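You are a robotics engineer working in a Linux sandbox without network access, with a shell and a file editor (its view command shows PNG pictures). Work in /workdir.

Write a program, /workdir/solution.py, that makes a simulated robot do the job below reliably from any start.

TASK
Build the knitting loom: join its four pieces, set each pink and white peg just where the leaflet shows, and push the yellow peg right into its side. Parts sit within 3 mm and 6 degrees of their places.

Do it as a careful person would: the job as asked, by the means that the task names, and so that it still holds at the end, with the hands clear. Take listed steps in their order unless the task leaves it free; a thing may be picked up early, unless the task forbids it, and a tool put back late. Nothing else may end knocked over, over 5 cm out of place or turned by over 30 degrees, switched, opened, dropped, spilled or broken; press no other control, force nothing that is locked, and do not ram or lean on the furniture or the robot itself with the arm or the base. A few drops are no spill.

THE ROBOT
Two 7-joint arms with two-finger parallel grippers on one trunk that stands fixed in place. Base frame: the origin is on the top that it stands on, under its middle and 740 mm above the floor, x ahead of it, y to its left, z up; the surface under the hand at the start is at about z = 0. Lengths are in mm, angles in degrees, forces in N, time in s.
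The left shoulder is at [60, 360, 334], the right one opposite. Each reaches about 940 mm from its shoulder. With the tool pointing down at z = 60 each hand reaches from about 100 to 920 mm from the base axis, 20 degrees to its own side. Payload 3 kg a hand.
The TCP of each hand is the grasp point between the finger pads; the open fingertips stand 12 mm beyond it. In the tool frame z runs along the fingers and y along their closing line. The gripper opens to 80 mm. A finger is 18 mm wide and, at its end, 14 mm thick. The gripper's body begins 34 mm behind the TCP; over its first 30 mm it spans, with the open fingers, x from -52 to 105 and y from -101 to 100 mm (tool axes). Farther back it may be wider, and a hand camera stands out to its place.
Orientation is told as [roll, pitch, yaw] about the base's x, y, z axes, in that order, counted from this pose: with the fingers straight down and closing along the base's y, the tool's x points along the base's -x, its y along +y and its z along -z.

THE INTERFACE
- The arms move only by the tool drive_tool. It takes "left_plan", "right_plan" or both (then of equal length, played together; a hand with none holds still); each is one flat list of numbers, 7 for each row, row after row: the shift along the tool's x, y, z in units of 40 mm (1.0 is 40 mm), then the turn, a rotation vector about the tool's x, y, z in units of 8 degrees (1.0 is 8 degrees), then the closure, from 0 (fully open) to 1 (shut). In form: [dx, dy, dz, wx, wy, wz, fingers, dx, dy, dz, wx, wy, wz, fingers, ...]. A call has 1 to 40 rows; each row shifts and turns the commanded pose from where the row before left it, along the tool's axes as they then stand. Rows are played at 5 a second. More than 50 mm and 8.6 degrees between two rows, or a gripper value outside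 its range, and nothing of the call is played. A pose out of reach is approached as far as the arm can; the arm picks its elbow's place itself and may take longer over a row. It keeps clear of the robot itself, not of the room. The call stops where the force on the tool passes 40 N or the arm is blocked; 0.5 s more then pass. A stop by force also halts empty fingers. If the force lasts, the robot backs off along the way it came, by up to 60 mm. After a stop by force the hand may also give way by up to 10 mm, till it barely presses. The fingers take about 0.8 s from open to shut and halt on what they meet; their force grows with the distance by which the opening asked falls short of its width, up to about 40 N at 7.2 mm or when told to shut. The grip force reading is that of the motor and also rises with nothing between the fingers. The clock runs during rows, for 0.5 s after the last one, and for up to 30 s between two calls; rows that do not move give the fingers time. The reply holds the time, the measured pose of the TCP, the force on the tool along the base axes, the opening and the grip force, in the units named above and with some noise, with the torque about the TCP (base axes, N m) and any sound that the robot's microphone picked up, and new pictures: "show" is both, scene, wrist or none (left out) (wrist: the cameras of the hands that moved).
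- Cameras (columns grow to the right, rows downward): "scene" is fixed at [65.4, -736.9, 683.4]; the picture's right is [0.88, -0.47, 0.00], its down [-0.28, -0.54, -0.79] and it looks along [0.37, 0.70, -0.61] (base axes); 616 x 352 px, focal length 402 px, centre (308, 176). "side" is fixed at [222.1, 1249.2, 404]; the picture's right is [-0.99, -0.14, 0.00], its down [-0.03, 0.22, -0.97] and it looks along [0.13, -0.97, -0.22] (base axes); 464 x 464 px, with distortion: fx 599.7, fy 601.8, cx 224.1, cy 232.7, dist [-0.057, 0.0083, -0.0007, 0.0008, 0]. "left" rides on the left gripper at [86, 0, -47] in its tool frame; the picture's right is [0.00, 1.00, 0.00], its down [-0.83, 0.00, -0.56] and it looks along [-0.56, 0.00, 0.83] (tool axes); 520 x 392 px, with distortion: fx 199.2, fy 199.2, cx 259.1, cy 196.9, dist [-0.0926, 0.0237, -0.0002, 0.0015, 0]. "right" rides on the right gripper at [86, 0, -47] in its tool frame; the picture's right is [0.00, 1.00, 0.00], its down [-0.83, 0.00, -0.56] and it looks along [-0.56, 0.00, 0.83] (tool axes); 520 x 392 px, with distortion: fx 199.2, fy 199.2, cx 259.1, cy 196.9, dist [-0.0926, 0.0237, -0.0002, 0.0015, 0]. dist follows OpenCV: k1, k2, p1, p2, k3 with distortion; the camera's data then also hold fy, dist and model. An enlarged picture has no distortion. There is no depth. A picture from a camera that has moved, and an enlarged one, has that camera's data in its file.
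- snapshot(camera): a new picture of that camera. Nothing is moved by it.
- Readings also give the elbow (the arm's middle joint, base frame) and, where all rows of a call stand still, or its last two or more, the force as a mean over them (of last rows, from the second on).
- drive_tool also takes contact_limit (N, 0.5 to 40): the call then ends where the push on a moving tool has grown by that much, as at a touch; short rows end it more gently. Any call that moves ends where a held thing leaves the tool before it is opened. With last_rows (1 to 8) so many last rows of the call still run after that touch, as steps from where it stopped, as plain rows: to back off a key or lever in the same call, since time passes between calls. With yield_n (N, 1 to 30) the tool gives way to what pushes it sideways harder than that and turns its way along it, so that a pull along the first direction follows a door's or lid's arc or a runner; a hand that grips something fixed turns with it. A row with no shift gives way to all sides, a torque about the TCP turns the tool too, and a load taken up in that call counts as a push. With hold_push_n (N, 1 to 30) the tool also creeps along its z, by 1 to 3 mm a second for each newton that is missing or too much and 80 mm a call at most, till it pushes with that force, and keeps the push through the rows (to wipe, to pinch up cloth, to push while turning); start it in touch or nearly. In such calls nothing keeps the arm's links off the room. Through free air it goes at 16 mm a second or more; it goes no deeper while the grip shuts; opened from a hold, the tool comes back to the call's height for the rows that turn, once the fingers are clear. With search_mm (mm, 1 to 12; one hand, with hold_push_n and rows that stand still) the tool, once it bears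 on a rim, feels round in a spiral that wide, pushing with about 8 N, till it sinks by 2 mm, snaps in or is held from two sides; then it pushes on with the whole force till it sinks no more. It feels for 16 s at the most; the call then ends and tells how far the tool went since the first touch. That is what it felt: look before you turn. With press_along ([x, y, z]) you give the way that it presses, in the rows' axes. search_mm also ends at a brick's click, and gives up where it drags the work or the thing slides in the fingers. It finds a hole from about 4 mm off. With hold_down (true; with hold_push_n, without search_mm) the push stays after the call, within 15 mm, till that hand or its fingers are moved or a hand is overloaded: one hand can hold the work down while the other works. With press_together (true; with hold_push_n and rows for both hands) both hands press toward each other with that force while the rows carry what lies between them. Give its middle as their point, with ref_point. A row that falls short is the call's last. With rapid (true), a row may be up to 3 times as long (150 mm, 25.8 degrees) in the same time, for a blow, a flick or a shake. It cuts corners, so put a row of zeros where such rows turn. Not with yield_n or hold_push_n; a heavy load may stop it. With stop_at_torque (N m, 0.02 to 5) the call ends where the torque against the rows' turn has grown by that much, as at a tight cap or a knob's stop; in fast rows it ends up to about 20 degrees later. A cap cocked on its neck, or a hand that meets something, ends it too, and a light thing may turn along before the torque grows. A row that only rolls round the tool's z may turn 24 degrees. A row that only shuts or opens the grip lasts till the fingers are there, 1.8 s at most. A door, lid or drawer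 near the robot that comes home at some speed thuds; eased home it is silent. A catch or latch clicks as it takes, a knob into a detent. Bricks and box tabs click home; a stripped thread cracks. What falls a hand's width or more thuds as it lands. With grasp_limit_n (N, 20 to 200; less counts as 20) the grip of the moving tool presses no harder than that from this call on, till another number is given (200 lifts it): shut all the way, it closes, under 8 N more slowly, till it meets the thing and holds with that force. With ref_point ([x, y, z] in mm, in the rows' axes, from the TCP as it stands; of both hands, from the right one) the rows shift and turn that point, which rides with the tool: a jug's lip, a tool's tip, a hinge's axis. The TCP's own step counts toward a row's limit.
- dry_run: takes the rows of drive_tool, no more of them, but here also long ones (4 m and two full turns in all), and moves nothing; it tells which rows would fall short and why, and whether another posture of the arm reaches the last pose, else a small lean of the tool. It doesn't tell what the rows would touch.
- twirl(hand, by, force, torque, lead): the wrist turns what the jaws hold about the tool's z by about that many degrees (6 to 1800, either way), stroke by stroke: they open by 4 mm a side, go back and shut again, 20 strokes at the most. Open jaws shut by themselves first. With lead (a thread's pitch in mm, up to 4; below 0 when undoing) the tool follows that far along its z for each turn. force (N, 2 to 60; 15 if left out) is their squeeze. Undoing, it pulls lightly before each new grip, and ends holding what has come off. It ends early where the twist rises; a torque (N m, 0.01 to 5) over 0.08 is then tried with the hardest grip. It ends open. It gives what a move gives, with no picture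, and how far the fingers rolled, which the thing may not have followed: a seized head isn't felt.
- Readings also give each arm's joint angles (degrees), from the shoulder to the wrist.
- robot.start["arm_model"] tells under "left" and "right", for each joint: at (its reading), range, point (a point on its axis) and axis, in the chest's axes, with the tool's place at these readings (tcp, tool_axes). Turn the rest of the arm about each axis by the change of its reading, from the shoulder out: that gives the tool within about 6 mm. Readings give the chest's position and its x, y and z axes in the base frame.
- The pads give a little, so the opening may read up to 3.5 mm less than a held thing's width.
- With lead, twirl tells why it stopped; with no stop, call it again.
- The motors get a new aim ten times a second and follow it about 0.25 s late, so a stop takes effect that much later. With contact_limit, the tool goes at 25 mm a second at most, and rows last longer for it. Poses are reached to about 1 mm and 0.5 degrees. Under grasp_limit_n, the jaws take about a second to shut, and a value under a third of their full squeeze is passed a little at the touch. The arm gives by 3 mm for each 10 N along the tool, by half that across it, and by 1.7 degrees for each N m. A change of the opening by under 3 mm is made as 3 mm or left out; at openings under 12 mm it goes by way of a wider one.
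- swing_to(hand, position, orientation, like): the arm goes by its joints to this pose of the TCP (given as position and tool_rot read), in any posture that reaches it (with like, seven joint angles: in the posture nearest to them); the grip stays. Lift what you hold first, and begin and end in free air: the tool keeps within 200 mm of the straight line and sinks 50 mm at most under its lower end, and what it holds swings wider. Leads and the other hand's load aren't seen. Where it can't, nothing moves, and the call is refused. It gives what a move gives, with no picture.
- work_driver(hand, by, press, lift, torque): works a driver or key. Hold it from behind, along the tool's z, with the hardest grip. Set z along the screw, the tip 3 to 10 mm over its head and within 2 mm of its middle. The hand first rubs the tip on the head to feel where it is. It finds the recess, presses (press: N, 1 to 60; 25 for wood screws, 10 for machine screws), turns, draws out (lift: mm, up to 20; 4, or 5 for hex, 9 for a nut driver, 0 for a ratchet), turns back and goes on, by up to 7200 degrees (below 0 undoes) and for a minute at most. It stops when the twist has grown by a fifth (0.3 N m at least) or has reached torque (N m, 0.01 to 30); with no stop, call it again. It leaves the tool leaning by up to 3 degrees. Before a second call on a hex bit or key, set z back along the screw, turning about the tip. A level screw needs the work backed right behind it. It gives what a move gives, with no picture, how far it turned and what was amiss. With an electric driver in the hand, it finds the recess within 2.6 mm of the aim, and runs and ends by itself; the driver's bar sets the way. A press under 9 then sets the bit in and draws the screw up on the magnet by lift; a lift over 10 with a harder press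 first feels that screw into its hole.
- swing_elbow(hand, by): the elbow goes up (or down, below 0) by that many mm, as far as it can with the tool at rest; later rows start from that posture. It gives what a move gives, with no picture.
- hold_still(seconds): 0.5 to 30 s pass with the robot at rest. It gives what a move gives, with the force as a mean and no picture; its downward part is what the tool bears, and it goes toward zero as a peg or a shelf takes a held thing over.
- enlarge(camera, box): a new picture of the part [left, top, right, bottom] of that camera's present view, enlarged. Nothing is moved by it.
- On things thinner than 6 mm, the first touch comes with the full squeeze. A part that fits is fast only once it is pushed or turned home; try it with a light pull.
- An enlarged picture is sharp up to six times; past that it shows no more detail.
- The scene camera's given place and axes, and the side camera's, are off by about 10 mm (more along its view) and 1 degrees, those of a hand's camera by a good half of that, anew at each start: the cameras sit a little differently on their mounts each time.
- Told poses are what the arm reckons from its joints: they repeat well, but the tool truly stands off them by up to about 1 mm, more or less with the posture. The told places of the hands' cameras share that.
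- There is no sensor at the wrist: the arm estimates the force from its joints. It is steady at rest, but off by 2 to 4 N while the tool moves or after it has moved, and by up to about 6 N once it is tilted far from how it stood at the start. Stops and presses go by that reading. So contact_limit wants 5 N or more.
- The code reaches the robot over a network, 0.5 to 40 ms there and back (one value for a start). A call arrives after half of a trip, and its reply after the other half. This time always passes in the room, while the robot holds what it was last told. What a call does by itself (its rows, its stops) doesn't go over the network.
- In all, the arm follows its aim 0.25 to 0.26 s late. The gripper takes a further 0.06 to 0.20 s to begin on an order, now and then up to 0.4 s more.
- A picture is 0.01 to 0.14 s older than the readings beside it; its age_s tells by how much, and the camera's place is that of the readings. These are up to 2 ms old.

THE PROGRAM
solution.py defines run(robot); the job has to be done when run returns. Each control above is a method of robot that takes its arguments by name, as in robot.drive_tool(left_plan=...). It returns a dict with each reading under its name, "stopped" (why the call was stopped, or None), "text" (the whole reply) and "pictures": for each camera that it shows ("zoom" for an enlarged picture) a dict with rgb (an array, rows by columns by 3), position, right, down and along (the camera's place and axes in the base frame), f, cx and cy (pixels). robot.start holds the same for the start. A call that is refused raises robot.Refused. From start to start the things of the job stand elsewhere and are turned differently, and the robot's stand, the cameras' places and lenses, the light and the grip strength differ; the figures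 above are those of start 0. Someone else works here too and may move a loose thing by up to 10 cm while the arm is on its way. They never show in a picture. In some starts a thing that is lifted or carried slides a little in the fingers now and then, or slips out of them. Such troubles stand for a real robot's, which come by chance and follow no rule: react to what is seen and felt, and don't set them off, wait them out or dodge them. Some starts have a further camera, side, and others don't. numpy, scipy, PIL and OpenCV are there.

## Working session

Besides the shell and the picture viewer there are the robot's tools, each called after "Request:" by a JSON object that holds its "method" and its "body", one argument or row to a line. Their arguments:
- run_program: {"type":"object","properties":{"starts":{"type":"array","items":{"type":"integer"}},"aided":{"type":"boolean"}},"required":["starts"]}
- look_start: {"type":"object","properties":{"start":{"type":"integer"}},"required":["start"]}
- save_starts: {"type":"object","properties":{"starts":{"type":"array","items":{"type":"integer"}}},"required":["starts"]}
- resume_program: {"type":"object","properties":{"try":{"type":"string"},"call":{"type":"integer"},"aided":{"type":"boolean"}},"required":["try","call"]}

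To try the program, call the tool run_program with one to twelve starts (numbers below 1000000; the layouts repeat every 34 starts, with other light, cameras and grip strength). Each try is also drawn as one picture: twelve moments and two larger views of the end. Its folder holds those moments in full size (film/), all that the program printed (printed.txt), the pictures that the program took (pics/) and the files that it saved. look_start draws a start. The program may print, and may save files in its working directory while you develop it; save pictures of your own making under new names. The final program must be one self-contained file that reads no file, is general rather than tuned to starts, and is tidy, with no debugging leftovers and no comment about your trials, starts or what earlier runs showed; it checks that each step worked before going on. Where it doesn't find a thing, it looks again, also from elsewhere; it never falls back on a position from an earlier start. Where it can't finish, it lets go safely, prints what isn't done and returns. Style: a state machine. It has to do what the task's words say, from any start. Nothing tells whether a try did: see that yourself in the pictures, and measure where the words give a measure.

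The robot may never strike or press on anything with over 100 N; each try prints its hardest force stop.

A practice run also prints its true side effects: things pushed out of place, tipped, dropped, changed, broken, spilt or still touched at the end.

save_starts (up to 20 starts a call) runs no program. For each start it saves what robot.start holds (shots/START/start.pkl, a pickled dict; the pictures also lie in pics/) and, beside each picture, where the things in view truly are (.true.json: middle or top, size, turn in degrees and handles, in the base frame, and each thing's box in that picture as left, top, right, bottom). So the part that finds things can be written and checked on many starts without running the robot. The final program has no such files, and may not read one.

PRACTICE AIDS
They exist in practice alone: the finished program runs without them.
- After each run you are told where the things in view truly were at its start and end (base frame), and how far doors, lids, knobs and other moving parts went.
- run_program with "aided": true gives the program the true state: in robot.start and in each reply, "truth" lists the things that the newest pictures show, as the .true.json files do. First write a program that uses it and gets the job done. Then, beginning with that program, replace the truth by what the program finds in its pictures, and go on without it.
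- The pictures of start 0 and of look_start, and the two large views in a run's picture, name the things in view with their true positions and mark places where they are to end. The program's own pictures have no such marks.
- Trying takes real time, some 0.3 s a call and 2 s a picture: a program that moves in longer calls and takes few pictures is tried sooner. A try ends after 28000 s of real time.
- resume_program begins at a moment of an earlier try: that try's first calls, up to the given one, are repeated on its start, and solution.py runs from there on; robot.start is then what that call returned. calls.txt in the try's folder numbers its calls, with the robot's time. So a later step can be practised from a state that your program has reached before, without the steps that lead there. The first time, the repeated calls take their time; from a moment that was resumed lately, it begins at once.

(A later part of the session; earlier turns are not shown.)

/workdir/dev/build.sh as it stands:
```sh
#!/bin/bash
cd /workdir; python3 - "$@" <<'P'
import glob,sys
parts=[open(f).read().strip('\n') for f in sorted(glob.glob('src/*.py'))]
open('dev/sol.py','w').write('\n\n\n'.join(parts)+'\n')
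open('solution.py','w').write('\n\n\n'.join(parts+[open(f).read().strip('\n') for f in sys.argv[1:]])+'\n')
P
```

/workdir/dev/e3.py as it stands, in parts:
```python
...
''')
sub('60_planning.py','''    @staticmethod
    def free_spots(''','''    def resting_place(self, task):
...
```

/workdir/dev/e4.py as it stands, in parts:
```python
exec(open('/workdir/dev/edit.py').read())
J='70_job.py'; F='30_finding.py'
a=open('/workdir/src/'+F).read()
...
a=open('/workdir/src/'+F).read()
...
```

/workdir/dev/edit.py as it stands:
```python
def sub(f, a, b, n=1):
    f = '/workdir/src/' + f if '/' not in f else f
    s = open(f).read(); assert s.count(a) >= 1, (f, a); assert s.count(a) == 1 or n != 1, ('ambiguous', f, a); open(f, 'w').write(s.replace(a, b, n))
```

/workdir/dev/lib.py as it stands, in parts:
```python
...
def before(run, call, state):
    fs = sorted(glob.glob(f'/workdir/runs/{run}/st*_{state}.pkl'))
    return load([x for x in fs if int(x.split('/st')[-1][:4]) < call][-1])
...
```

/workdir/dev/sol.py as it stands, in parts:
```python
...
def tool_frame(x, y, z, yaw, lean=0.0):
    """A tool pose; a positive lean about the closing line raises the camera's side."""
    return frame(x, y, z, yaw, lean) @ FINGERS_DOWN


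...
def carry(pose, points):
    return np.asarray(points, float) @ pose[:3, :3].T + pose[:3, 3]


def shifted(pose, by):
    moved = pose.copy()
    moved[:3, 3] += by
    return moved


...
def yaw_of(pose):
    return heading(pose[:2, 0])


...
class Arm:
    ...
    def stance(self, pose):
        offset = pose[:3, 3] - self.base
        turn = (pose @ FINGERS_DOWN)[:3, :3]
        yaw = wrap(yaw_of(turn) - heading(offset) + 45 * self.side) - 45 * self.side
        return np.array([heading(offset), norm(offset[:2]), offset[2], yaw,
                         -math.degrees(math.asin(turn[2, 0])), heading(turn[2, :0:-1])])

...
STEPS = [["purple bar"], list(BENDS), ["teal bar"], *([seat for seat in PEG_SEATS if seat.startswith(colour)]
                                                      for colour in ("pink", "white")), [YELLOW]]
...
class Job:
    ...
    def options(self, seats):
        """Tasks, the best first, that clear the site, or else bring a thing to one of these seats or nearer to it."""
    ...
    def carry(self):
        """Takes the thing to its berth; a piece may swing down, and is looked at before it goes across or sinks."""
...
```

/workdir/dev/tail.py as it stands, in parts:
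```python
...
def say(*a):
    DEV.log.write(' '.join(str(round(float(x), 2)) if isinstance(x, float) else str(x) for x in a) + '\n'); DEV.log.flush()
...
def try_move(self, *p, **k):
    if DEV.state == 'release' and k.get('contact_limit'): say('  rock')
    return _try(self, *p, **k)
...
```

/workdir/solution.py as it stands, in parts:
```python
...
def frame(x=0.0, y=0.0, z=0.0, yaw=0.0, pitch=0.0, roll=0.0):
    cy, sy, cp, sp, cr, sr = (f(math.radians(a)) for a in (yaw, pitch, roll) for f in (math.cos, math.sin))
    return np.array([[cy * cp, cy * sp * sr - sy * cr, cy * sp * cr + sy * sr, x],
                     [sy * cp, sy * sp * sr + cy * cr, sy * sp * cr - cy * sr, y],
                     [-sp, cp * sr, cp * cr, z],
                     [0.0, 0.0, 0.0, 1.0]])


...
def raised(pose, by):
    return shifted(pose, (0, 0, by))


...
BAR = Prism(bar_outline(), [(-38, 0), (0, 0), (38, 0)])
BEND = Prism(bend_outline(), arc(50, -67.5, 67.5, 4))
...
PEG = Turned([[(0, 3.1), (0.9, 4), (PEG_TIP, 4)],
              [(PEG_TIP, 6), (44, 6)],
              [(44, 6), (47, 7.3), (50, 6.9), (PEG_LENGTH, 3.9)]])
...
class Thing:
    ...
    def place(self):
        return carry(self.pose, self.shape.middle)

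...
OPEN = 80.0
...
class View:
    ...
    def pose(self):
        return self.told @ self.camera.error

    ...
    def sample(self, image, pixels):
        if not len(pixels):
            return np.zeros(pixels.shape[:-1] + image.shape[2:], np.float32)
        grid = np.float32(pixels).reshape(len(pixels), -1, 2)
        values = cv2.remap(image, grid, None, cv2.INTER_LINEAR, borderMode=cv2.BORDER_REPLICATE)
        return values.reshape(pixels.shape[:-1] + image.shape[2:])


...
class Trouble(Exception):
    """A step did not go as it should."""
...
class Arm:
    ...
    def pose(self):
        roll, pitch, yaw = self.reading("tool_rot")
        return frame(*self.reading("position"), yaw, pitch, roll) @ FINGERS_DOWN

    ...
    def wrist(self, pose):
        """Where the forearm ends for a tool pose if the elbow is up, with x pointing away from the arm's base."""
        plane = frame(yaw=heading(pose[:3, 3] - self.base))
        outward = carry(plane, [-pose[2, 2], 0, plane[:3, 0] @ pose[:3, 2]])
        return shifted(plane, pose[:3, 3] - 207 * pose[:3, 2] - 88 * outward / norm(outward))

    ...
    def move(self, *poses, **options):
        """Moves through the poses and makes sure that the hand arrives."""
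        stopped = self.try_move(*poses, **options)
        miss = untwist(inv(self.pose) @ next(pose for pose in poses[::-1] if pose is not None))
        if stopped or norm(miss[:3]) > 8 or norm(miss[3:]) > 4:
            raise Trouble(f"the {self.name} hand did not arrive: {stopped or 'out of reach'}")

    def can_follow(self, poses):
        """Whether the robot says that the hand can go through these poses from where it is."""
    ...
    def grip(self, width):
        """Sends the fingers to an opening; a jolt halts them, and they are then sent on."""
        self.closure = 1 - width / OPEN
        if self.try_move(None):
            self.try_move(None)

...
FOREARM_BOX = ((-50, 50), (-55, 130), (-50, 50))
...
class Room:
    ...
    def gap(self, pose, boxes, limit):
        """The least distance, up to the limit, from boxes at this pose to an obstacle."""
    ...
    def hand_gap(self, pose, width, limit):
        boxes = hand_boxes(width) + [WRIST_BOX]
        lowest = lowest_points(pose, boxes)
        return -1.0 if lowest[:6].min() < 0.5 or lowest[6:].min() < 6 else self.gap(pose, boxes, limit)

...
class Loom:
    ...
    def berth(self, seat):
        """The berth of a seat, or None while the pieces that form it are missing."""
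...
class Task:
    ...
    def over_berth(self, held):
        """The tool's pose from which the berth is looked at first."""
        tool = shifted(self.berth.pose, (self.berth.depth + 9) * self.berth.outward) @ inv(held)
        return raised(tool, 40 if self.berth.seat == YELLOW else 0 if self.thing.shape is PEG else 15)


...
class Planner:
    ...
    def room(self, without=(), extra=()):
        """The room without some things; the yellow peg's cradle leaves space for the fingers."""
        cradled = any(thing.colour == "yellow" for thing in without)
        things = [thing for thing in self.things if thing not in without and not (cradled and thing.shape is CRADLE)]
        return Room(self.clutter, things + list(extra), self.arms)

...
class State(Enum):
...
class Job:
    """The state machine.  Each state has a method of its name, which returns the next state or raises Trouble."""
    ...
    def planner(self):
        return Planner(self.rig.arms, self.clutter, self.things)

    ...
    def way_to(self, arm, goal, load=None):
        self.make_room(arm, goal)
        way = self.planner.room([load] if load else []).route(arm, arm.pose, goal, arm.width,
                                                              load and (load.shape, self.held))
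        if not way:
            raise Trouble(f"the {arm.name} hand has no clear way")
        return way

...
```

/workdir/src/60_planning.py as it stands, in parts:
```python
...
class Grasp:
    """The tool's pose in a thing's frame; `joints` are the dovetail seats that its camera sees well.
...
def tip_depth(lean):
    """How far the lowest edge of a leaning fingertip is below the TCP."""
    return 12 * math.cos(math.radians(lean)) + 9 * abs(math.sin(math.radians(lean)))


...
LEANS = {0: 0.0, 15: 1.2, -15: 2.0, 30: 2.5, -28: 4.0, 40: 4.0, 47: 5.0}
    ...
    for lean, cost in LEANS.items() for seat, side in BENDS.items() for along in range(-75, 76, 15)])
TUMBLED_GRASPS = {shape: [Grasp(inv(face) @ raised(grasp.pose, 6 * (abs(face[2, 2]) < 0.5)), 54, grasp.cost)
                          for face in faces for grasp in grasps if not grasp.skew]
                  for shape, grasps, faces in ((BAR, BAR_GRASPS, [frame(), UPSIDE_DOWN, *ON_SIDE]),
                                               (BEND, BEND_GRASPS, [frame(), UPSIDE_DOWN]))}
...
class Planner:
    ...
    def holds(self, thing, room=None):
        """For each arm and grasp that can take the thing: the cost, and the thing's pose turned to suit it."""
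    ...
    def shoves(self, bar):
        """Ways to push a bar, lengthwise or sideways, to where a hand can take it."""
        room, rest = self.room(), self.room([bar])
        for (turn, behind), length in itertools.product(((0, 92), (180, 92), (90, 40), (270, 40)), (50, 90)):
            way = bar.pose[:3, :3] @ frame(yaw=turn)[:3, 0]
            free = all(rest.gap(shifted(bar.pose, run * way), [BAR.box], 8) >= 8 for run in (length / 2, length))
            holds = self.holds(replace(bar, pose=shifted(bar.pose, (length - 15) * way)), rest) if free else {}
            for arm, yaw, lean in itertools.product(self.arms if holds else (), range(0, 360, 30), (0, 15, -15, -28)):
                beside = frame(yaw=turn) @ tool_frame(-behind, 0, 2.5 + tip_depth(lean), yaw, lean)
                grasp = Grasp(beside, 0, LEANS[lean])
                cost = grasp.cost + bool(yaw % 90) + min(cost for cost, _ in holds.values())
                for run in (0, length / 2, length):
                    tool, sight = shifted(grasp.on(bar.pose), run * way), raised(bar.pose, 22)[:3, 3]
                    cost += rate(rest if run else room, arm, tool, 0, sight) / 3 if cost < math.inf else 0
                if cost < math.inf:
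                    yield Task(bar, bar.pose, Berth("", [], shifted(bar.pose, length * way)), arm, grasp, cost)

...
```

```bash
cd /workdir && cat > dev/chaos.py <<'E'
# dev only: drops pieces from a tilted hand, and pegs on their way, to exercise the recovery
import random
CHAOS = {'pieces': {'purple bar', 'teal bend', 'teal bar'}, 'pegs': set(), 'stop': 4}
_carry0, _choose0 = Job.carry, Job.choose
def _chaos(self):
    task, arm = self.task, self.task.arm
    if not hasattr(self, 'rng'): self.rng = random.Random(int(sum(t.place.sum() for t in self.things))); self.dropped = set()
    rng, name = self.rng, task.thing.name
    if name in CHAOS['pieces'] and name not in self.dropped and task.berth.seat:
        way = self.way_to(arm, task.over_berth(self.held), task.thing)
        arm.move(*way[:2]); up = raised(arm.pose, 135 - arm.pose[2, 3]); room = self.planner.room([task.thing])
        for roll in rng.sample([80, -80], 2) + [65, -65, 55, -55]:
            tools = [up @ frame(roll=roll * k) for k in (.33, .66, 1)]
            if all(room.hand_gap(t, 46, 15) >= 10 and room.gap(arm.wrist(t), [FOREARM_BOX], 40) > 10 for t in tools) and arm.can_follow([up, *tools]):
                self.dropped.add(name); say('  CHAOS drop', name, roll)
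                arm.try_move(up, *tools); arm.grip(OPEN); arm.try_move(tools[-1] @ frame(z=-50), raised(up, 50)); self.held = None
                raise Trouble('chaos')
    n = len(self.loom.parts)
    if task.thing.shape is PEG and n in CHAOS['pegs'] and n not in self.dropped:
        self.dropped.add(n); way = [p for p in self.way_to(arm, task.over_berth(self.held), task.thing) if p is not None]
        k = rng.randrange(2, max(3, len(way) - 1)); say('  CHAOS drop', name, k, len(way), way[k - 1][:3, 3])
        arm.move(*way[:k]); arm.grip(30); self.held = None
        raise Trouble('chaos')
    return _carry0(self)
def _choose(self):
    say('  tumbled', [(t.name, t.place.round(), t.pose[2, :3].round(2)) for t in self.things if t.shape in (BAR, BEND) and t.tumbled])
    return State.PARK if len(self.loom.parts) >= CHAOS['stop'] else _choose0(self)
Job.carry, Job.choose = _chaos, _choose
E
bash dev/build.sh dev/tail.py dev/chaos.py; python3 -c "
import ast;ast.parse(open('/workdir/solution.py').read())"
```

```text
(no output)
```

Request:
{"method": "run_program", "body": {
  "starts": [0,1,9,11,17,25]
}}

```text
start 0: the program ran to its end; ended at 1159 s after 948 calls; force stops 0; side effects: none; picture: runs/065_start0/film.png
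truly, at the start (base frame, mm): knitting loom bar middle [207.0, -142.0, 11.0], turned -75.0 degrees; knitting loom bar middle [363.0, 153.0, 11.0], turned -160.0 degrees; knitting loom bend middle [272.0, -12.0, 11.0], turned -94.0 degrees; knitting loom bend middle [427.0, -106.0, 11.0], turned -80.0 degrees; loom peg middle [308.0, 336.0, 26.0], turned -92.0 degrees; loom peg middle [364.0, 316.0, 36.0], turned -118.0 degrees; loom peg middle [439.0, 380.0, 6.0], turned 162.0 degrees; loom peg middle [402.0, 296.0, 36.0], turned -118.0 degrees; loom peg middle [462.0, 314.0, 36.0], turned -118.0 degrees; loom peg middle [410.0, 235.0, 6.0], turned 152.0 degrees; loom peg middle [530.0, 295.0, 26.0], turned 170.0 degrees; loom peg middle [228.0, -239.0, 26.0], turned 178.0 degrees; loom peg middle [250.0, -349.0, 26.0], turned 96.0 degrees; loom peg middle [432.0, -291.0, 26.0], turned 61.0 degrees; loom peg middle [408.0, -355.0, 36.0], turned -111.0 degrees; loom peg middle [465.0, -330.0, 36.0], turned -111.0 degrees
truly, at the end (base frame, mm): knitting loom bar middle [303.0, 63.0, 11.0], turned -165.0 degrees; knitting loom bar middle [373.0, 117.0, 11.0], turned 179.0 degrees; knitting loom bend middle [230.0, -9.0, 11.0], turned -164.0 degrees; knitting loom bend middle [403.0, 39.0, 11.0], turned 16.0 degrees; loom peg middle [308.0, 336.0, 26.0], turned -92.0 degrees; loom peg middle [364.0, 316.0, 36.0], turned -118.0 degrees; loom peg middle [259.0, 489.0, 7.0], turned 77.0 degrees; loom peg middle [402.0, 296.0, 36.0], turned -118.0 degrees; loom peg middle [462.0, 314.0, 36.0], turned -118.0 degrees; loom peg middle [410.0, 235.0, 6.0], turned 152.0 degrees; loom peg middle [530.0, 295.0, 26.0], turned 170.0 degrees; loom peg middle [228.0, -239.0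, 26.0], turned 178.0 degrees; loom peg middle [250.0, -349.0, 26.0], turned 96.0 degrees; loom peg middle [432.0, -291.0, 26.0], turned 61.0 degrees; loom peg middle [408.0, -355.0, 36.0], turned -111.0 degrees; loom peg middle [465.0, -330.0, 36.0], turned -111.0 degrees
call 65 FETCH: the left hand did not arrive: stopped in row 4 (left hand): the force on the tool changed by as much as was asked; the commanded pose now lies on the row's line, as far along as the tool got
CARRY: chaos
CARRY: chaos
CARRY: chaos
call 556 CHOOSE: found no way to set the teal bar
call 605 CHOOSE: found no way to set the teal bar
call 654 CHOOSE: found no way to set the teal bar
call 703 CHOOSE: found no way to set the teal bar
call 752 CHOOSE: found no way to set the teal bar
call 801 CHOOSE: found no way to set the teal bar
call 850 CHOOSE: found no way to set the teal bar
call 899 CHOOSE: found no way to set the teal bar
call 948 CHOOSE: found no way to set the teal bar
Not done: teal bar, pink peg 1, white peg 1, pink peg 2, white peg 2, pink peg 3, white peg 3, pink peg 4, white peg 4, pink peg 5, white peg 5, pink peg 6, white peg 6, pink peg 7, white peg 7, yellow peg
tasks 15 setbacks 10 calls 948 clock 1158.5 real 1706

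start 1: the program ran to its end; ended at 900 s after 683 calls; force stops 0; side effects: none; picture: runs/065_start1/film.png
truly, at the start (base frame, mm): knitting loom bar middle [140.0, 122.0, 11.0], turned -95.0 degrees; knitting loom bar middle [453.0, 148.0, 11.0], turned -108.0 degrees; knitting loom bend middle [324.0, 80.0, 11.0], turned -64.0 degrees; knitting loom bend middle [353.0, -67.0, 11.0], turned -131.0 degrees; loom peg middle [340.0, 401.0, 26.0], turned 57.0 degrees; loom peg middle [202.0, 296.0, 36.0], turned -86.0 degrees; loom peg middle [243.0, 343.0, 36.0], turned -86.0 degrees; loom peg middle [246.0, 299.0, 36.0], turned -86.0 degrees; loom peg middle [287.0, 346.0, 36.0], turned -86.0 degrees; loom peg middle [290.0, 302.0, 36.0], turned -86.0 degrees; loom peg middle [470.0, 286.0, 26.0], turned 53.0 degrees; loom peg middle [258.0, -253.0, 36.0], turned -88.0 degrees; loom peg middle [166.0, -240.0, 26.0], turned 91.0 degrees; loom peg middle [302.0, -251.0, 36.0], turned -88.0 degrees; loom peg middle [303.0, -295.0, 36.0], turned -88.0 degrees; loom peg middle [334.0, -204.0, 6.0], turned -180.0 degrees
truly, at the end (base frame, mm): knitting loom bar middle [388.0, 542.0, 11.0], turned -76.0 degrees; knitting loom bar middle [484.0, 567.0, 11.0], turned -76.0 degrees; knitting loom bend middle [414.0, 642.0, 11.0], turned 104.0 degrees; knitting loom bend middle [458.0, 468.0, 11.0], turned -75.0 degrees; loom peg middle [340.0, 401.0, 26.0], turned 57.0 degrees; loom peg middle [202.0, 296.0, 36.0], turned -86.0 degrees; loom peg middle [243.0, 343.0, 36.0], turned -86.0 degrees; loom peg middle [246.0, 299.0, 36.0], turned -86.0 degrees; loom peg middle [287.0, 346.0, 36.0], turned -86.0 degrees; loom peg middle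 [290.0, 302.0, 36.0], turned -86.0 degrees; loom peg middle [470.0, 286.0, 26.0], turned 53.0 degrees; loom peg middle [258.0, -253.0, 36.0], turned -88.0 degrees; loom peg middle [166.0, -240.0, 26.0], turned 91.0 degrees; loom peg middle [302.0, -251.0, 36.0], turned -88.0 degrees; loom peg middle [303.0, -295.0, 36.0], turned -88.0 degrees; loom peg middle [334.0, -204.0, 6.0], turned -180.0 degrees
CARRY: chaos
call 160 CARRY: the left hand did not arrive: stopped in row 13 (left hand): the held thing left the tool; the commanded pose is now the measured one
call 245 FETCH: the left hand did not arrive: stopped in row 4 (left hand): the force on the tool changed by as much as was asked; the commanded pose now lies on the row's line, as far along as the tool got
CARRY: chaos
CARRY: chaos
call 595 CHECK: the teal bar is not where it was
Not done: pink peg 1, white peg 1, pink peg 2, white peg 2, pink peg 3, white peg 3, pink peg 4, white peg 4, pink peg 5, white peg 5, pink peg 6, white peg 6, pink peg 7, white peg 7, yellow peg
tasks 15 setbacks 3 calls 683 clock 899.7 real 1260

start 9: the program ran to its end; ended at 1418 s after 1220 calls; force stops 0; side effects: knit peg pink on the floor; picture: runs/065_start9/film.png
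truly, at the start (base frame, mm): knitting loom bar middle [213.0, -254.0, 11.0], turned 132.0 degrees; knitting loom bar middle [219.0, -402.0, 11.0], turned -57.0 degrees; knitting loom bend middle [361.0, -271.0, 11.0], turned -101.0 degrees; knitting loom bend middle [415.0, -514.0, 11.0], turned -90.0 degrees; loom peg middle [66.0, -184.0, 26.0], turned 152.0 degrees; loom peg middle [281.0, -78.0, 36.0], turned -113.0 degrees; loom peg middle [338.0, -55.0, 36.0], turned -113.0 degrees; loom peg middle [321.0, -95.0, 36.0], turned -113.0 degrees; loom peg middle [379.0, -72.0, 36.0], turned -113.0 degrees; loom peg middle [361.0, -113.0, 36.0], turned -113.0 degrees; loom peg middle [419.0, -90.0, 36.0], turned -113.0 degrees; loom peg middle [246.0, -723.0, 36.0], turned -92.0 degrees; loom peg middle [107.0, -685.0, 26.0], turned 58.0 degrees; loom peg middle [237.0, -640.0, 26.0], turned -63.0 degrees; loom peg middle [288.0, -769.0, 36.0], turned -92.0 degrees; loom peg middle [334.0, -726.0, 36.0], turned -92.0 degrees
truly, at the end (base frame, mm): knitting loom bar middle [96.0, -240.0, 15.0], turned 133.0 degrees; knitting loom bar middle [219.0, -402.0, 11.0], turned -57.0 degrees; knitting loom bend middle [361.0, -271.0, 11.0], turned -101.0 degrees; knitting loom bend middle [415.0, -514.0, 11.0], turned -90.0 degrees; loom peg middle [-331.0, -318.0, -733.0], turned 132.0 degrees; loom peg middle [281.0, -78.0, 36.0], turned -113.0 degrees; loom peg middle [338.0, -55.0, 36.0], turned -113.0 degrees; loom peg middle [321.0, -95.0, 36.0], turned -113.0 degrees; loom peg middle [379.0, -72.0, 36.0], turned -113.0 degrees; loom peg middle [361.0, -113.0, 36.0], turned -113.0 degrees; loom peg middle [419.0, -90.0, 36.0], turned -113.0 degrees; loom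 peg middle [246.0, -723.0, 36.0], turned -92.0 degrees; loom peg middle [107.0, -685.0, 26.0], turned 58.0 degrees; loom peg middle [237.0, -640.0, 26.0], turned -63.0 degrees; loom peg middle [288.0, -769.0, 36.0], turned -92.0 degrees; loom peg middle [334.0, -726.0, 36.0], turned -92.0 degrees
call 63 FETCH: the left hand did not arrive: stopped in row 5 (left hand): the force on the tool changed by as much as was asked; the commanded pose now lies on the row's line, as far along as the tool got
CARRY: chaos
call 191 CHOOSE: found no way to set the purple bar
call 338 CHOOSE: found no way to set the purple bar
call 485 CHOOSE: found no way to set the purple bar
call 632 CHOOSE: found no way to set the purple bar
call 779 CHOOSE: found no way to set the purple bar
call 926 CHOOSE: found no way to set the purple bar
call 1073 CHOOSE: found no way to set the purple bar
call 1220 CHOOSE: found no way to set the purple bar
Not done: purple bar, right bend, left bend, teal bar, pink peg 1, white peg 1, pink peg 2, white peg 2, pink peg 3, white peg 3, pink peg 4, white peg 4, pink peg 5, white peg 5, pink peg 6, white peg 6, pink peg 7, white peg 7, yellow peg
tasks 2 setbacks 9 calls 1220 clock 1417.6 real 2342

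start 11: the program ran to its end; ended at 720 s after 517 calls; force stops 0; side effects: none; picture: runs/065_start11/film.png
truly, at the start (base frame, mm): knitting loom bar middle [345.0, -493.0, 11.0], turned 168.0 degrees; knitting loom bar middle [424.0, -210.0, 11.0], turned 49.0 degrees; knitting loom bend middle [197.0, -258.0, 11.0], turned 151.0 degrees; knitting loom bend middle [353.0, -358.0, 11.0], turned 176.0 degrees; loom peg middle [267.0, -86.0, 26.0], turned -19.0 degrees; loom peg middle [326.0, -40.0, 36.0], turned -117.0 degrees; loom peg middle [385.0, -21.0, 36.0], turned -117.0 degrees; loom peg middle [366.0, -60.0, 36.0], turned -117.0 degrees; loom peg middle [425.0, -41.0, 36.0], turned -117.0 degrees; loom peg middle [383.0, -125.0, 6.0], turned 155.0 degrees; loom peg middle [464.0, -60.0, 36.0], turned -117.0 degrees; loom peg middle [126.0, -509.0, 26.0], turned -82.0 degrees; loom peg middle [132.0, -668.0, 26.0], turned 108.0 degrees; loom peg middle [313.0, -608.0, 36.0], turned -90.0 degrees; loom peg middle [361.0, -732.0, 26.0], turned -175.0 degrees; loom peg middle [357.0, -608.0, 36.0], turned -90.0 degrees
truly, at the end (base frame, mm): knitting loom bar middle [376.0, 170.0, 11.0], turned -60.0 degrees; knitting loom bar middle [463.0, 220.0, 11.0], turned -60.0 degrees; knitting loom bend middle [374.0, 273.0, 11.0], turned 120.0 degrees; knitting loom bend middle [464.0, 118.0, 11.0], turned -60.0 degrees; loom peg middle [271.0, -87.0, 7.0], turned 100.0 degrees; loom peg middle [326.0, -40.0, 36.0], turned -117.0 degrees; loom peg middle [385.0, -21.0, 36.0], turned -117.0 degrees; loom peg middle [366.0, -60.0, 36.0], turned -117.0 degrees; loom peg middle [425.0, -41.0, 36.0], turned -117.0 degrees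; loom peg middle [216.0, -41.0, 7.0], turned 100.0 degrees; loom peg middle [464.0, -60.0, 36.0], turned -117.0 degrees; loom peg middle [126.0, -509.0, 26.0], turned -82.0 degrees; loom peg middle [132.0, -668.0, 26.0], turned 108.0 degrees; loom peg middle [313.0, -608.0, 36.0], turned -90.0 degrees; loom peg middle [361.0, -732.0, 26.0], turned -175.0 degrees; loom peg middle [357.0, -608.0, 36.0], turned -90.0 degrees
CARRY: chaos
CARRY: chaos
CARRY: chaos
Not done: pink peg 1, white peg 1, pink peg 2, white peg 2, pink peg 3, white peg 3, pink peg 4, white peg 4, pink peg 5, white peg 5, pink peg 6, white peg 6, pink peg 7, white peg 7, yellow peg
tasks 14 setbacks 0 calls 517 clock 719.5 real 1029

start 17: the program ran to its end; ended at 672 s after 560 calls; force stops 0; side effects: none; picture: runs/065_start17/film.png
truly, at the start (base frame, mm): knitting loom bar middle [149.0, 201.0, 11.0], turned 82.0 degrees; knitting loom bar middle [506.0, 309.0, 11.0], turned 151.0 degrees; knitting loom bend middle [158.0, -6.0, 11.0], turned -113.0 degrees; knitting loom bend middle [282.0, -145.0, 11.0], turned 108.0 degrees; loom peg middle [371.0, 403.0, 26.0], turned -178.0 degrees; loom peg middle [269.0, 268.0, 36.0], turned -90.0 degrees; loom peg middle [313.0, 312.0, 36.0], turned -90.0 degrees; loom peg middle [313.0, 268.0, 36.0], turned -90.0 degrees; loom peg middle [357.0, 312.0, 36.0], turned -90.0 degrees; loom peg middle [424.0, 167.0, 26.0], turned -24.0 degrees; loom peg middle [401.0, 312.0, 36.0], turned -90.0 degrees; loom peg middle [191.0, -233.0, 26.0], turned -117.0 degrees; loom peg middle [276.0, -235.0, 26.0], turned -62.0 degrees; loom peg middle [416.0, -222.0, 26.0], turned 160.0 degrees; loom peg middle [308.0, -391.0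, 26.0], turned -90.0 degrees; loom peg middle [482.0, -183.0, 26.0], turned -122.0 degrees
truly, at the end (base frame, mm): knitting loom bar middle [173.0, 317.0, 15.0], turned -134.0 degrees; knitting loom bar middle [506.0, 309.0, 11.0], turned 151.0 degrees; knitting loom bend middle [391.0, 554.0, 11.0], turned 90.0 degrees; knitting loom bend middle [451.0, -480.0, 11.0], turned 90.0 degrees; loom peg middle [371.0, 403.0, 26.0], turned -178.0 degrees; loom peg middle [269.0, 268.0, 36.0], turned -90.0 degrees; loom peg middle [313.0, 312.0, 36.0], turned -90.0 degrees; loom peg middle [313.0, 268.0, 36.0], turned -90.0 degrees; loom peg middle [357.0, 312.0, 36.0], turned -90.0 degrees; loom peg middle [424.0, 167.0, 26.0], turned -24.0 degrees; loom peg middle [401.0, 312.0, 36.0], turned -90.0 degrees; loom peg middle [191.0, -233.0, 26.0], turned -117.0 degrees; loom peg middle [276.0, -235.0, 26.0], turned -62.0 degrees; loom peg middle [416.0, -222.0, 26.0], turned 160.0 degrees; loom peg middle [308.0, -391.0, 26.0], turned -90.0 degrees; loom peg middle [482.0, -183.0, 26.0], turned -122.0 degrees
CARRY: chaos
call 168 CHOOSE: found no way to set the purple bar
call 217 CHOOSE: found no way to set the purple bar
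call 266 CHOOSE: found no way to set the purple bar
call 315 CHOOSE: found no way to set the purple bar
call 364 CHOOSE: found no way to set the purple bar
call 413 CHOOSE: found no way to set the purple bar
call 462 CHOOSE: found no way to set the purple bar
call 511 CHOOSE: found no way to set the purple bar
call 560 CHOOSE: found no way to set the purple bar
Not done: purple bar, right bend, left bend, teal bar, pink peg 1, white peg 1, pink peg 2, white peg 2, pink peg 3, white peg 3, pink peg 4, white peg 4, pink peg 5, white peg 5, pink peg 6, white peg 6, pink peg 7, white peg 7, yellow peg
tasks 3 setbacks 9 calls 560 clock 672.0 real 1281

start 25: the program ran to its end; ended at 380 s after 295 calls; force stops 0; side effects: none; picture: runs/065_start25/film.png
truly, at the start (base frame, mm): knitting loom bar middle [304.0, -353.0, 11.0], turned -127.0 degrees; knitting loom bar middle [415.0, -310.0, 11.0], turned -65.0 degrees; knitting loom bend middle [334.0, -120.0, 11.0], turned -106.0 degrees; knitting loom bend middle [426.0, -745.0, 11.0], turned -72.0 degrees; loom peg middle [241.0, 89.0, 26.0], turned 153.0 degrees; loom peg middle [313.0, 12.0, 36.0], turned -90.0 degrees; loom peg middle [313.0, -32.0, 36.0], turned -90.0 degrees; loom peg middle [357.0, 12.0, 36.0], turned -90.0 degrees; loom peg middle [357.0, -32.0, 36.0], turned -90.0 degrees; loom peg middle [401.0, 12.0, 36.0], turned -90.0 degrees; loom peg middle [152.0, -593.0, 6.0], turned -76.0 degrees; loom peg middle [152.0, -719.0, 26.0], turned -125.0 degrees; loom peg middle [246.0, -586.0, 36.0], turned -79.0 degrees; loom peg middle [243.0, -682.0, 6.0], turned 5.0 degrees; loom peg middle [289.0, -578.0, 36.0], turned -79.0 degrees; loom peg middle [297.0,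 -621.0, 36.0], turned -79.0 degrees
truly, at the end (base frame, mm): knitting loom bar middle [387.0, 174.0, 11.0], turned -46.0 degrees; knitting loom bar middle [458.0, 245.0, 11.0], turned -46.0 degrees; knitting loom bend middle [360.0, 273.0, 11.0], turned 135.0 degrees; knitting loom bend middle [485.0, 145.0, 11.0], turned -46.0 degrees; loom peg middle [241.0, 89.0, 26.0], turned 153.0 degrees; loom peg middle [313.0, 12.0, 36.0], turned -90.0 degrees; loom peg middle [313.0, -32.0, 36.0], turned -90.0 degrees; loom peg middle [357.0, 12.0, 36.0], turned -90.0 degrees; loom peg middle [357.0, -32.0, 36.0], turned -90.0 degrees; loom peg middle [401.0, 12.0, 36.0], turned -90.0 degrees; loom peg middle [152.0, -593.0, 6.0], turned -76.0 degrees; loom peg middle [152.0, -719.0, 26.0], turned -125.0 degrees; loom peg middle [246.0, -586.0, 36.0], turned -79.0 degrees; loom peg middle [243.0, -682.0, 6.0], turned 5.0 degrees; loom peg middle [289.0, -578.0, 36.0], turned -79.0 degrees; loom peg middle [297.0, -621.0, 36.0], turned -79.0 degrees
CARRY: chaos
Not done: pink peg 1, white peg 1, pink peg 2, white peg 2, pink peg 3, white peg 3, pink peg 4, white peg 4, pink peg 5, white peg 5, pink peg 6, white peg 6, pink peg 7, white peg 7, yellow peg
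tasks 7 setbacks 0 calls 295 clock 379.7 real 576
```

```bash
cd /workdir && for r in 065_start0 065_start1 065_start11 065_start17 065_start9 065_start25; do echo "== $r"; grep "CHAOS\|tumbled \[(\|  task\|TROUBLE" runs/$r/log.txt | sed 's/array//g; s/pick.*//' | tr -s ' ' | cut -c1-130 | awk '!s[$0]++' | head -32; done | cut -c1-125 | sed -n '1,200p' | awk '/== 065_start25/{exit} {print}'
```

```text
== 065_start0
 task teal bend [274. 20. 0.] -> spot [405. 558. 0.] left cost 1.45 
 TROUBLE the left hand did not arrive: stopped in row 4 (left hand): the force on the tool changed by as much as was asked; t
 task teal bend [341. 18. 0.] -> spot [405. 492. 0.] left cost 1.48 
 task purple bar [ 207. -141. 0.] -> purple bar [302. 63. 0.] left cost 0.37 
 CHAOS drop purple bar 80
 tumbled [('purple bar', ([ 243., -135., 15.]), ([-0. , 1. , 0.03]))]
 task purple bar [ 254. -135. 15.] -> spot [ 566. -510. 67.] right cost 11.23 
 tumbled [('purple bar', ([ 556., -511., 67.]), ([-1. , 0.01, -0. ]))]
 task purple bar [ 567. -511. 67.] -> spot [ 555. -510. 0.] right cost 5.49 
 tumbled [('purple bar', ([ 556., -509., 66.]), ([-1., -0., -0.]))]
 task purple bar [ 545. -510. 66.] -> spot [ 565. -504. 67.] right cost 10.13 
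 tumbled [('purple bar', ([ 555., -509., 67.]), ([-1., 0., 0.]))]
 task purple bar [ 565. -504. 67.] -> spot [ 555. -510. 0.] right cost 5.5 
 task purple bar [ 555. -509. 0.] -> purple bar [302. 63. 0.] right cost 0.54 
 task teal bend [405. 492. 0.] -> left bend [371. 30. 0.] left cost 0.32 
 CHAOS drop teal bend 65
 tumbled [('teal bend', ([500., 404., 11.]), ([-0., 0., -1.]))]
 task teal bend [472. 421. 22.] -> spot [495. 432. 22.] left cost 19.77 
 tumbled [('teal bend', ([495., 464., 11.]), ([ 0.01, -0. , -1. ]))]
 task teal bend [495. 432. 22.] -> spot [420. 506. 65.] left cost 17.84 
 tumbled [('teal bend', ([419., 496., 32.]), ([-1. , 0.05, 0. ]))]
 task teal bend [417. 507. 65.] -> spot [420. 528. 0.] left cost 6.97 
 task teal bend [421. 528. 0.] -> right bend [260. 0. 0.] left cost 0.28 
 task teal bend [421. -74. 0.] -> left bend [372. 32. 0.] left cost 0.72 
 task teal bar [363. 152. 0.] -> teal bar [330. -32. 0.] left cost 0.62 
 CHAOS drop teal bar -80
 TROUBLE found no way to set the teal bar
== 065_start1
 task purple bar [141. 123. 0.] -> purple bar [387. 542. 0.] left cost 5.53 
 CHAOS drop purple bar 80
 tumbled [('purple bar', ([129., 174., 16.]), ([ 0. , 1. , -0.01]))]
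 task purple bar [119. 169. 16.] -> spot [199. -90. 67.] left cost 11.04 
 tumbled [('purple bar', ([210., -90., 67.]), ([-1., 0., -0.]))]
 task purple bar [199. -90. 67.] -> purple bar [387. 542. 0.] left cost 5.22 
 TROUBLE the left hand did not arrive: stopped in row 13 (left hand): the held thing left the tool; the commanded pose is now
 task purple bar [388. 545. 0.] -> purple bar [387. 542. 0.] left cost 0.4 
 task teal bend [375. -42. 0.] -> right bend [450. 498. 0.] left cost 0.37 
 TROUBLE the left hand did not arrive: stopped in row 4 (left hand): the force on the tool changed by as much as was asked; t
 task teal bend [310. 109. 0.] -> left bend [421. 610. 0.] left cost 0.46 
 CHAOS drop teal bend 80
 tumbled [('teal bend', ([389., 29., 33.]), ([-1. , -0.05, 0. ]))]
 task teal bend [391. 40. 65.] -> spot [240. 634. 65.] left cost 19.67 
 tumbled [('teal bend', ([237., 645., 33.]), ([-1. , -0.05, -0. ]))]
 task teal bend [236. 634. 65.] -> spot [268. 661. 0.] left cost 7.81 
 task teal bend [337. -10. 0.] -> right bend [451. 499. 0.] left cost 0.54 
 task teal bend [269. 662. 0.] -> left bend [420. 609. 0.] left cost 1.77 
 task teal bar [453. 149. 0.] -> spot [375. 135. 0.] left cost 4.56 
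 task teal bar [375. 135. 0.] -> teal bar [485. 567. 0.] left cost 0.19 
 CHAOS drop teal bar -80
 tumbled [('teal bar', ([316., 107., 15.]), ([ 0., -1., -0.]))]
 task teal bar [323. 115. 15.] -> spot [315. 94. 67.] left cost 13.91 
 tumbled [('teal bar', ([313., 104., 68.]), ([-1. , 0.01, 0. ]))]
 task teal bar [313. 93. 68.] -> spot [330. 90. 0.] left cost 5.08 
 TROUBLE the teal bar is not where it was
 task teal bar [331. 127. 0.] -> teal bar [484. 567. 0.] left cost 1.0 
== 065_start11
 task purple bar [ 345. -494. 0.] -> purple bar [377. 170. 0.] right cost 2.26 
 CHAOS drop purple bar -55
 tumbled [('purple bar', ([ 365., -392., 38.]), ([-0. , 1. , 0.01]))]
 task purple bar [ 367. -382. 37.] -> spot [ 525. -739. 67.] right cost 14.77 
 tumbled [('purple bar', ([ 524., -750., 66.]), ([1. , 0.01, 0. ]))]
 task purple bar [ 524. -739. 66.] -> spot [ 525. -750. 0.] right cost 5.51 
 task purple bar [ 526. -750. 0.] -> purple bar [377. 170. 0.] right cost 1.03 
 task teal bend [ 385. -359. 0.] -> right bend [448. 144. 0.] left cost 0.7 
 task teal bend [ 226. -273. 0.] -> spot [192. 75. 0.] left cost 4.04 
 task teal bend [192. 76. 0.] -> left bend [389. 246. 0.] left cost 1.71 
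 CHAOS drop teal bend 80
 task teal bend [ 84. 142. 0.] -> spot [162. 120. 0.] right cost 4.98 
 task teal bend [163. 121. 0.] -> left bend [390. 246. 0.] left cost 1.9 
 task teal bar [ 424. -210. 0.] -> teal bar [461. 221. 0.] left cost 0.13 
 CHAOS drop teal bar -65
 tumbled [('teal bar', ([ 327., -137., 10.]), ([ 0., -0., -1.]))]
 task teal bar [ 327. -137. 21.] -> spot [ 405. -240. 22.] right cost 19.38 
 tumbled [('teal bar', ([ 406., -240., 10.]), ([ 0., -0., -1.]))]
 task teal bar [ 406. -240. 21.] -> spot [ 405. -251. 67.] right cost 13.95 
 tumbled [('teal bar', ([ 406., -240., 66.]), ([ 1., 0., -0.]))]
 task teal bar [ 406. -251. 66.] -> spot [ 315. -210. 0.] left cost 5.93 
 task teal bar [ 315. -210. 0.] -> teal bar [462. 221. 0.] left cost 0.27 
== 065_start17
 task teal bend [ 292. -176. 0.] -> spot [ 450. -513. 0.] right cost 2.59 
 task teal bend [171. 24. 0.] -> spot [390. 522. 0.] left cost 1.68 
 task purple bar [150. 200. 0.] -> purple bar [318. 13. 0.] right cost 2.95 
 CHAOS drop purple bar -80
 tumbled [('purple bar', ([173., 317., 15.]), ([-0. , 1. , -0.01]))]
 TROUBLE found no way to set the purple bar
 tumbled [('purple bar', ([172., 317., 15.]), ([-0. , -1. , -0.01]))]
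 tumbled [('purple bar', ([173., 318., 15.]), ([ 0. , -1. , -0.01]))]
 tumbled [('purple bar', ([172., 317., 15.]), ([ 0., -1., -0.]))]
 tumbled [('purple bar', ([173., 317., 16.]), ([-0.01, 1. , 0. ]))]
 tumbled [('purple bar', ([173., 317., 16.]), ([ 0. , -1. , -0.01]))]
 tumbled [('purple bar', ([172., 318., 15.]), ([-0. , -1. , -0.01]))]
 tumbled [('purple bar', ([172., 318., 15.]), ([-0. , 1. , -0.01]))]
== 065_start9
 task purple bar [ 213. -253. 0.] -> spot [570. -45. 0.] left cost 6.79 
 TROUBLE the left hand did not arrive: stopped in row 5 (left hand): the force on the tool changed by as much as was asked; t
 task purple bar [ 168. -165. 0.] -> purple bar [403. 155. 0.] left cost 0.31 
 CHAOS drop purple bar 65
 tumbled [('purple bar', ([ 96., -238., 16.]), ([ 0.02, 1. , -0.02]))]
 TROUBLE found no way to set the purple bar
 tumbled [('purple bar', ([ 94., -239., 12.]), ([ 0.03, -1. , -0.01]))]
 tumbled [('purple bar', ([ 96., -238., 17.]), ([-0.03, -1. , -0.01]))]
 tumbled [('purple bar', ([ 95., -239., 16.]), ([ 0. , -1. , -0.01]))]
 tumbled [('purple bar', ([ 96., -239., 17.]), ([ 0.01, 1. , -0.02]))]
 tumbled [('purple bar', ([ 97., -237., 21.]), ([-0.08, -1. , -0.02]))]
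 tumbled [('purple bar', ([ 96., -239., 16.]), ([ 0. , 1. , -0.02]))]
 tumbled [('purple bar', ([ 96., -238., 17.]), ([ 0.01, 1. , -0.01]))]
```

```bash
cd /workdir && cat src/50_world.py | sed -n '25,95p'; grep -n "class Thing" -A62 src/10_shapes.py | sed -n '1,75p'
```

```text
        self.tree = cKDTree(self.small[:, :3])
        self.spaces = {}

    def gap(self, pose, boxes, limit):
        """The least distance, up to the limit, from boxes at this pose to an obstacle."""
        boxes = np.asarray(boxes, float)
        middles, sizes = carry(pose, boxes.mean(2)), np.ptp(boxes, axis=2)
        spans = np.linalg.norm(sizes, axis=1) / 2 + limit + 8
        near = set().union(*self.tree.query_ball_point(middles, spans, return_sorted=False))
        balls = np.vstack([self.large, self.small[list(near)]])
        to_balls = box_distance(carry(inv(pose), balls[:, :3]), boxes) - balls[:, 3:]
        to_wall = self.wall[2] - middles[:, :2] @ self.wall[:2] - sizes @ np.abs(self.wall[:2] @ pose[:2, :3]) / 2
        return min(limit, to_balls.min(), to_wall.min() - 10)

    def hand_gap(self, pose, width, limit):
        boxes = hand_boxes(width) + [WRIST_BOX]
        lowest = lowest_points(pose, boxes)
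        return -1.0 if lowest[:6].min() < 0.5 or lowest[6:].min() < 6 else self.gap(pose, boxes, limit)

    def sight_gap(self, point, eye):
        """How closely the line of sight to a point passes an obstacle."""
        line = point + np.outer(np.arange(20, 90, 6), (eye - point) / norm(eye - point))
        distances, nearest = self.tree.query(line)
        return (distances - self.small[nearest, 3]).min()

    def free_space(self, places, above=-1.0):
        """For places on the table, the distance to its edge or to an obstacle that rises above a height."""
        if above not in self.spaces:
            self.spaces[above] = self._map_space(above)
        space = self.spaces[above]
        cells = np.clip(np.int32(np.round((places - self.CORNER) / self.CELL)), 0, np.array(space.shape[::-1]) - 1)
        return space[cells[..., 1], cells[..., 0]]

    def _map_space(self, above):
        free = np.zeros((550, 275), np.uint8)
        cv2.fillPoly(free, [np.int32((self.table - self.CORNER) / self.CELL)], 1)
        if above > 0:
            free[:, :int((self.wall[2] - self.CORNER[0]) / self.CELL)] = 1
        balls = np.vstack([self.large, self.small])
        balls = balls[balls[:, 2] + balls[:, 3] > above]
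        for column, row, radius in np.unique(np.int32(np.round(np.c_[balls[:, :2] - self.CORNER, balls[:, 3]]
                                                               / self.CELL)), axis=0).tolist():
            cv2.circle(free, (column, row), radius, 0, -1)
        return cv2.distanceTransform(free, cv2.DIST_L2, 5) * self.CELL

    def route(self, arm, start, goal, width, load=None, high=False):
        """Poses that lead up, round the arm's base and down to the goal; None if there is no clear way.

        A load is a shape and its pose in the hand.  Everything passes above the height of a peg.
        """
        def hang(pose):
            lowest = lowest_points(pose, hand_boxes(width)).min()
            return pose[2, 3] - (min(lowest, carry(pose @ load[1], load[0].bounds)[:, 2].min()) if load else lowest)

        def clear(pose):
            return (self.hand_gap(pose, width, 16) >= 16
                    and (load is None or self.gap(pose @ load[1], [load[0].box], 12) >= 12))

        first, last = arm.stance(start), arm.stance(goal)
        least = max(hang(start), hang(goal))
        for height, radius in itertools.product((least + 85, least + 160, 300)[high:], (None, 420, 340)):
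            ends = [np.r_[stance[:2], max(stance[2], height), stance[3:]] for stance in (first, last)]
            corners = ends if radius is None else [ends[0], *(np.r_[s[0], radius, s[2:]] for s in ends), ends[1]]
            way = [arm.pose_at(corners[0])]
            for a, b in zip(corners, corners[1:]):
                span = np.abs(b - a) * [math.radians(max(a[1], b[1])) / 110, 1 / 110, 1 / 110, 1 / 24, 1 / 24, 1 / 24]
                count = math.ceil(max(span.max(), abs(b[0] - a[0] + b[3] - a[3]) / 24, 1e-3))
                way += [arm.pose_at(stance) for stance in np.linspace(a, b, count + 1)[1:]]
            if all(arm.spare_reach(pose) > -3 for pose in way[1:]) and all(clear(pose) for pose in way[1:-1]):
                return [way[0], None, *way[1:], None, goal]
        return None
218:class Thing:
219-    shape: object
220-    colour: str
221-    pose: np.ndarray
222-
223-    @property
224-    def place(self):
225-        return carry(self.pose, self.shape.middle)
226-
227-    @property
228-    def bounds(self):
229-        return carry(self.pose, self.shape.bounds)
230-
231-    @property
232-    def upright(self):
233-        return self.pose[2, 2] > 0.9
234-
235-    @property
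236-    def rise(self):
237-        """How far the underside of a piece or a rack is off the table at its highest corner."""
238-        return self.bounds[:len(self.shape.outline), 2].max()
239-
240-    @property
241-    def tumbled(self):
242-        """Whether this is a piece that doesn't lie flat on the table with its holes up."""
243-        return self.shape in (BAR, BEND) and self.rise > FLAT
244-
245-    @property
246-    def name(self):
247-        return f"{self.colour} {'peg' if self.shape is PEG else 'bend' if self.shape is BEND else 'bar'}"
248-
249-    def balls(self):
250-        """Balls (x, y, z, radius) that stand for the thing in checks for clearance."""
251-        poses = [self.pose] + [self.pose @ UPSIDE_DOWN] * bool(self.tumbled)
252-        return np.vstack([np.c_[carry(pose, self.shape.balls[:, :3]), self.shape.balls[:, 3]] for pose in poses])
253-
254-    def settled(self, play=FLAT):
255-        """The thing with its pose made exact, if it is a piece or a rack that lies flat to within the play."""
256-        return self if self.shape is PEG or self.rise > play else replace(self, pose=levelled(self.pose))
257-
258-
259-def hidden(points, eye, things):
260-    """Which points lie behind one of the things."""
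261-    behind = np.zeros(len(points), bool)
262-    for thing in things:
263-        back = inv(thing.pose)
264-        behind[~behind] = thing.shape.hides(carry(back, points[~behind]), carry(back, eye))
265-    return behind
266-
267-
268-class Group:
269-    """Things taken as one rigid shape, whose frame is the base's."""
270-
271-    def __init__(self, things):
272-        self.things = things
273-        self.balls = np.vstack([thing.balls() for thing in things])
274-        self.middle = self.balls[:, :3].mean(0)
275-
276-    def contour(self, eye):
277-        parts = []
278-        for thing in self.things:
279-            own = thing.shape.contour(carry(inv(thing.pose), eye)).moved(thing.pose)
280-            parts.append(own.select(~hidden(own.points, eye, [other for other in self.things if other is not thing])))
```

```bash
cd /workdir && cp -r src /tmp/src_before_shove && python3 - <<'E'
exec(open('dev/edit.py').read())
sub('60_planning.py', '''        room, rest = self.room(), self.room([bar])
        for (turn, behind), length in itertools.product(((0, 92), (180, 92), (90, 40), (270, 40)), (50, 90)):
            way = bar.pose[:3, :3] @ frame(yaw=turn)[:3, 0]
            free = all(rest.gap(shifted(bar.pose, run * way), [BAR.box], 8) >= 8 for run in (length / 2, length))
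''', '''        room, rest = self.room(), self.room([bar])
        leeway = rest.gap(bar.pose, [BAR.box], 10) - 2
        for turn, length in itertools.product((0, 180, 90, 270), (50, 90, 130)):
            course = frame(*bar.place[:2], 0, yaw_of(bar.pose) + turn)
            way, behind = course[:3, 0], 25 - carry(inv(course), bar.bounds)[:, 0].min()
            free = all(rest.gap(shifted(bar.pose, run * way), [BAR.box], 10) >= leeway for run in range(15, length, 20))
''')
sub('60_planning.py', '''                beside = frame(yaw=turn) @ tool_frame(-behind, 0, 2.5 + tip_depth(lean), yaw, lean)
                grasp = Grasp(beside, 0, LEANS[lean])
                cost = grasp.cost + bool(yaw % 90) + min(cost for cost, _ in holds.values())
''', '''                beside = course @ tool_frame(-behind, 0, 2.5 + tip_depth(lean), yaw, lean)
                grasp = Grasp(inv(bar.pose) @ beside, 0, LEANS[lean])
                cost = grasp.cost + bool(yaw % 90) + length / 60 + min(cost for cost, _ in holds.values())
''')
sub('60_planning.py', '''TUMBLED_GRASPS = {shape: [Grasp(inv(face) @ raised(grasp.pose, 6 * (abs(face[2, 2]) < 0.5)), 54, grasp.cost)
                          for face in faces for grasp in grasps if not grasp.skew]
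''', '''TUMBLED_GRASPS = {shape: [replace(grasp, pose=inv(face) @ raised(grasp.pose, 6 * (abs(face[2, 2]) < 0.5)),
                                  opening=max(54, grasp.opening), joints=()) for grasp in grasps for face in faces]
''')
E
bash dev/build.sh dev/tail.py; cat > dev/stuck.py <<'E'
import sys,time
sys.path.insert(0,'/workdir/dev')
from lib import *
for run,call in [a.split(':') for a in sys.argv[1:]]:
    job=before(run,int(call)+1,'choose'); t0=time.time()
    seats=next(s for s in ([x for x in st if x not in job.loom.parts] for st in STEPS) if s)
    opts=list(itertools.islice(job.options(seats),200))
    print(run,call,seats[0],len(opts),round(time.time()-t0),'s', [(t.name,t.place.round()) for t in job.things if t.shape in (BAR,BEND)])
    for t in opts[:4]: print('   ',t.thing.name,t.arm.name,round(t.cost,1),'open',t.grasp.opening,'skew',t.grasp.skew,t.arm.stance(t.pick).round(),'->',t.berth.seat,t.berth.pose[:3,3].round(),t.berth.pose[2,:3].round(1))
E
python3 dev/stuck.py 065_start0:556 065_start17:168 065_start9:191
```

```text
065_start0 556 teal bar 36 3 s [('teal bend', array([403.,  40.,  11.])), ('teal bar', array([373., 117.,  11.])), ('teal bend', array([230.,  -9.,  11.])), ('purple bar', array([303.,  63.,  11.]))]
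    teal bar right 2.3 open 0 skew 0.0 [ 65. 528.  14.  24.  -0.   0.] ->  [463. 116.   0.] [-0.  0.  1.]
    teal bar left 2.4 open 0 skew 0.0 [-47. 327.  14. -43.  -0.   0.] ->  [463. 116.   0.] [-0.  0.  1.]
    teal bar right 3.2 open 0 skew 0.0 [ 65. 528.  14. 114.  -0.   0.] ->  [423. 117.   0.] [-0.  0.  1.]
    teal bar right 3.2 open 0 skew 0.0 [ 65. 528.  14. -66.  -0.   0.] ->  [423. 117.   0.] [-0.  0.  1.]
065_start17 168 purple bar 0 2 s [('teal bar', array([506., 309.,  11.])), ('teal bend', array([ 451., -481.,   11.])), ('teal bend', array([391., 554.,  11.])), ('purple bar', array([173., 317.,  15.]))]
065_start9 191 purple bar 0 2 s [('teal bend', array([ 361., -269.,   11.])), ('teal bend', array([ 415., -513.,   11.])), ('teal bar', array([ 219., -401.,   11.])), ('purple bar', array([  96., -238.,   16.]))]
```

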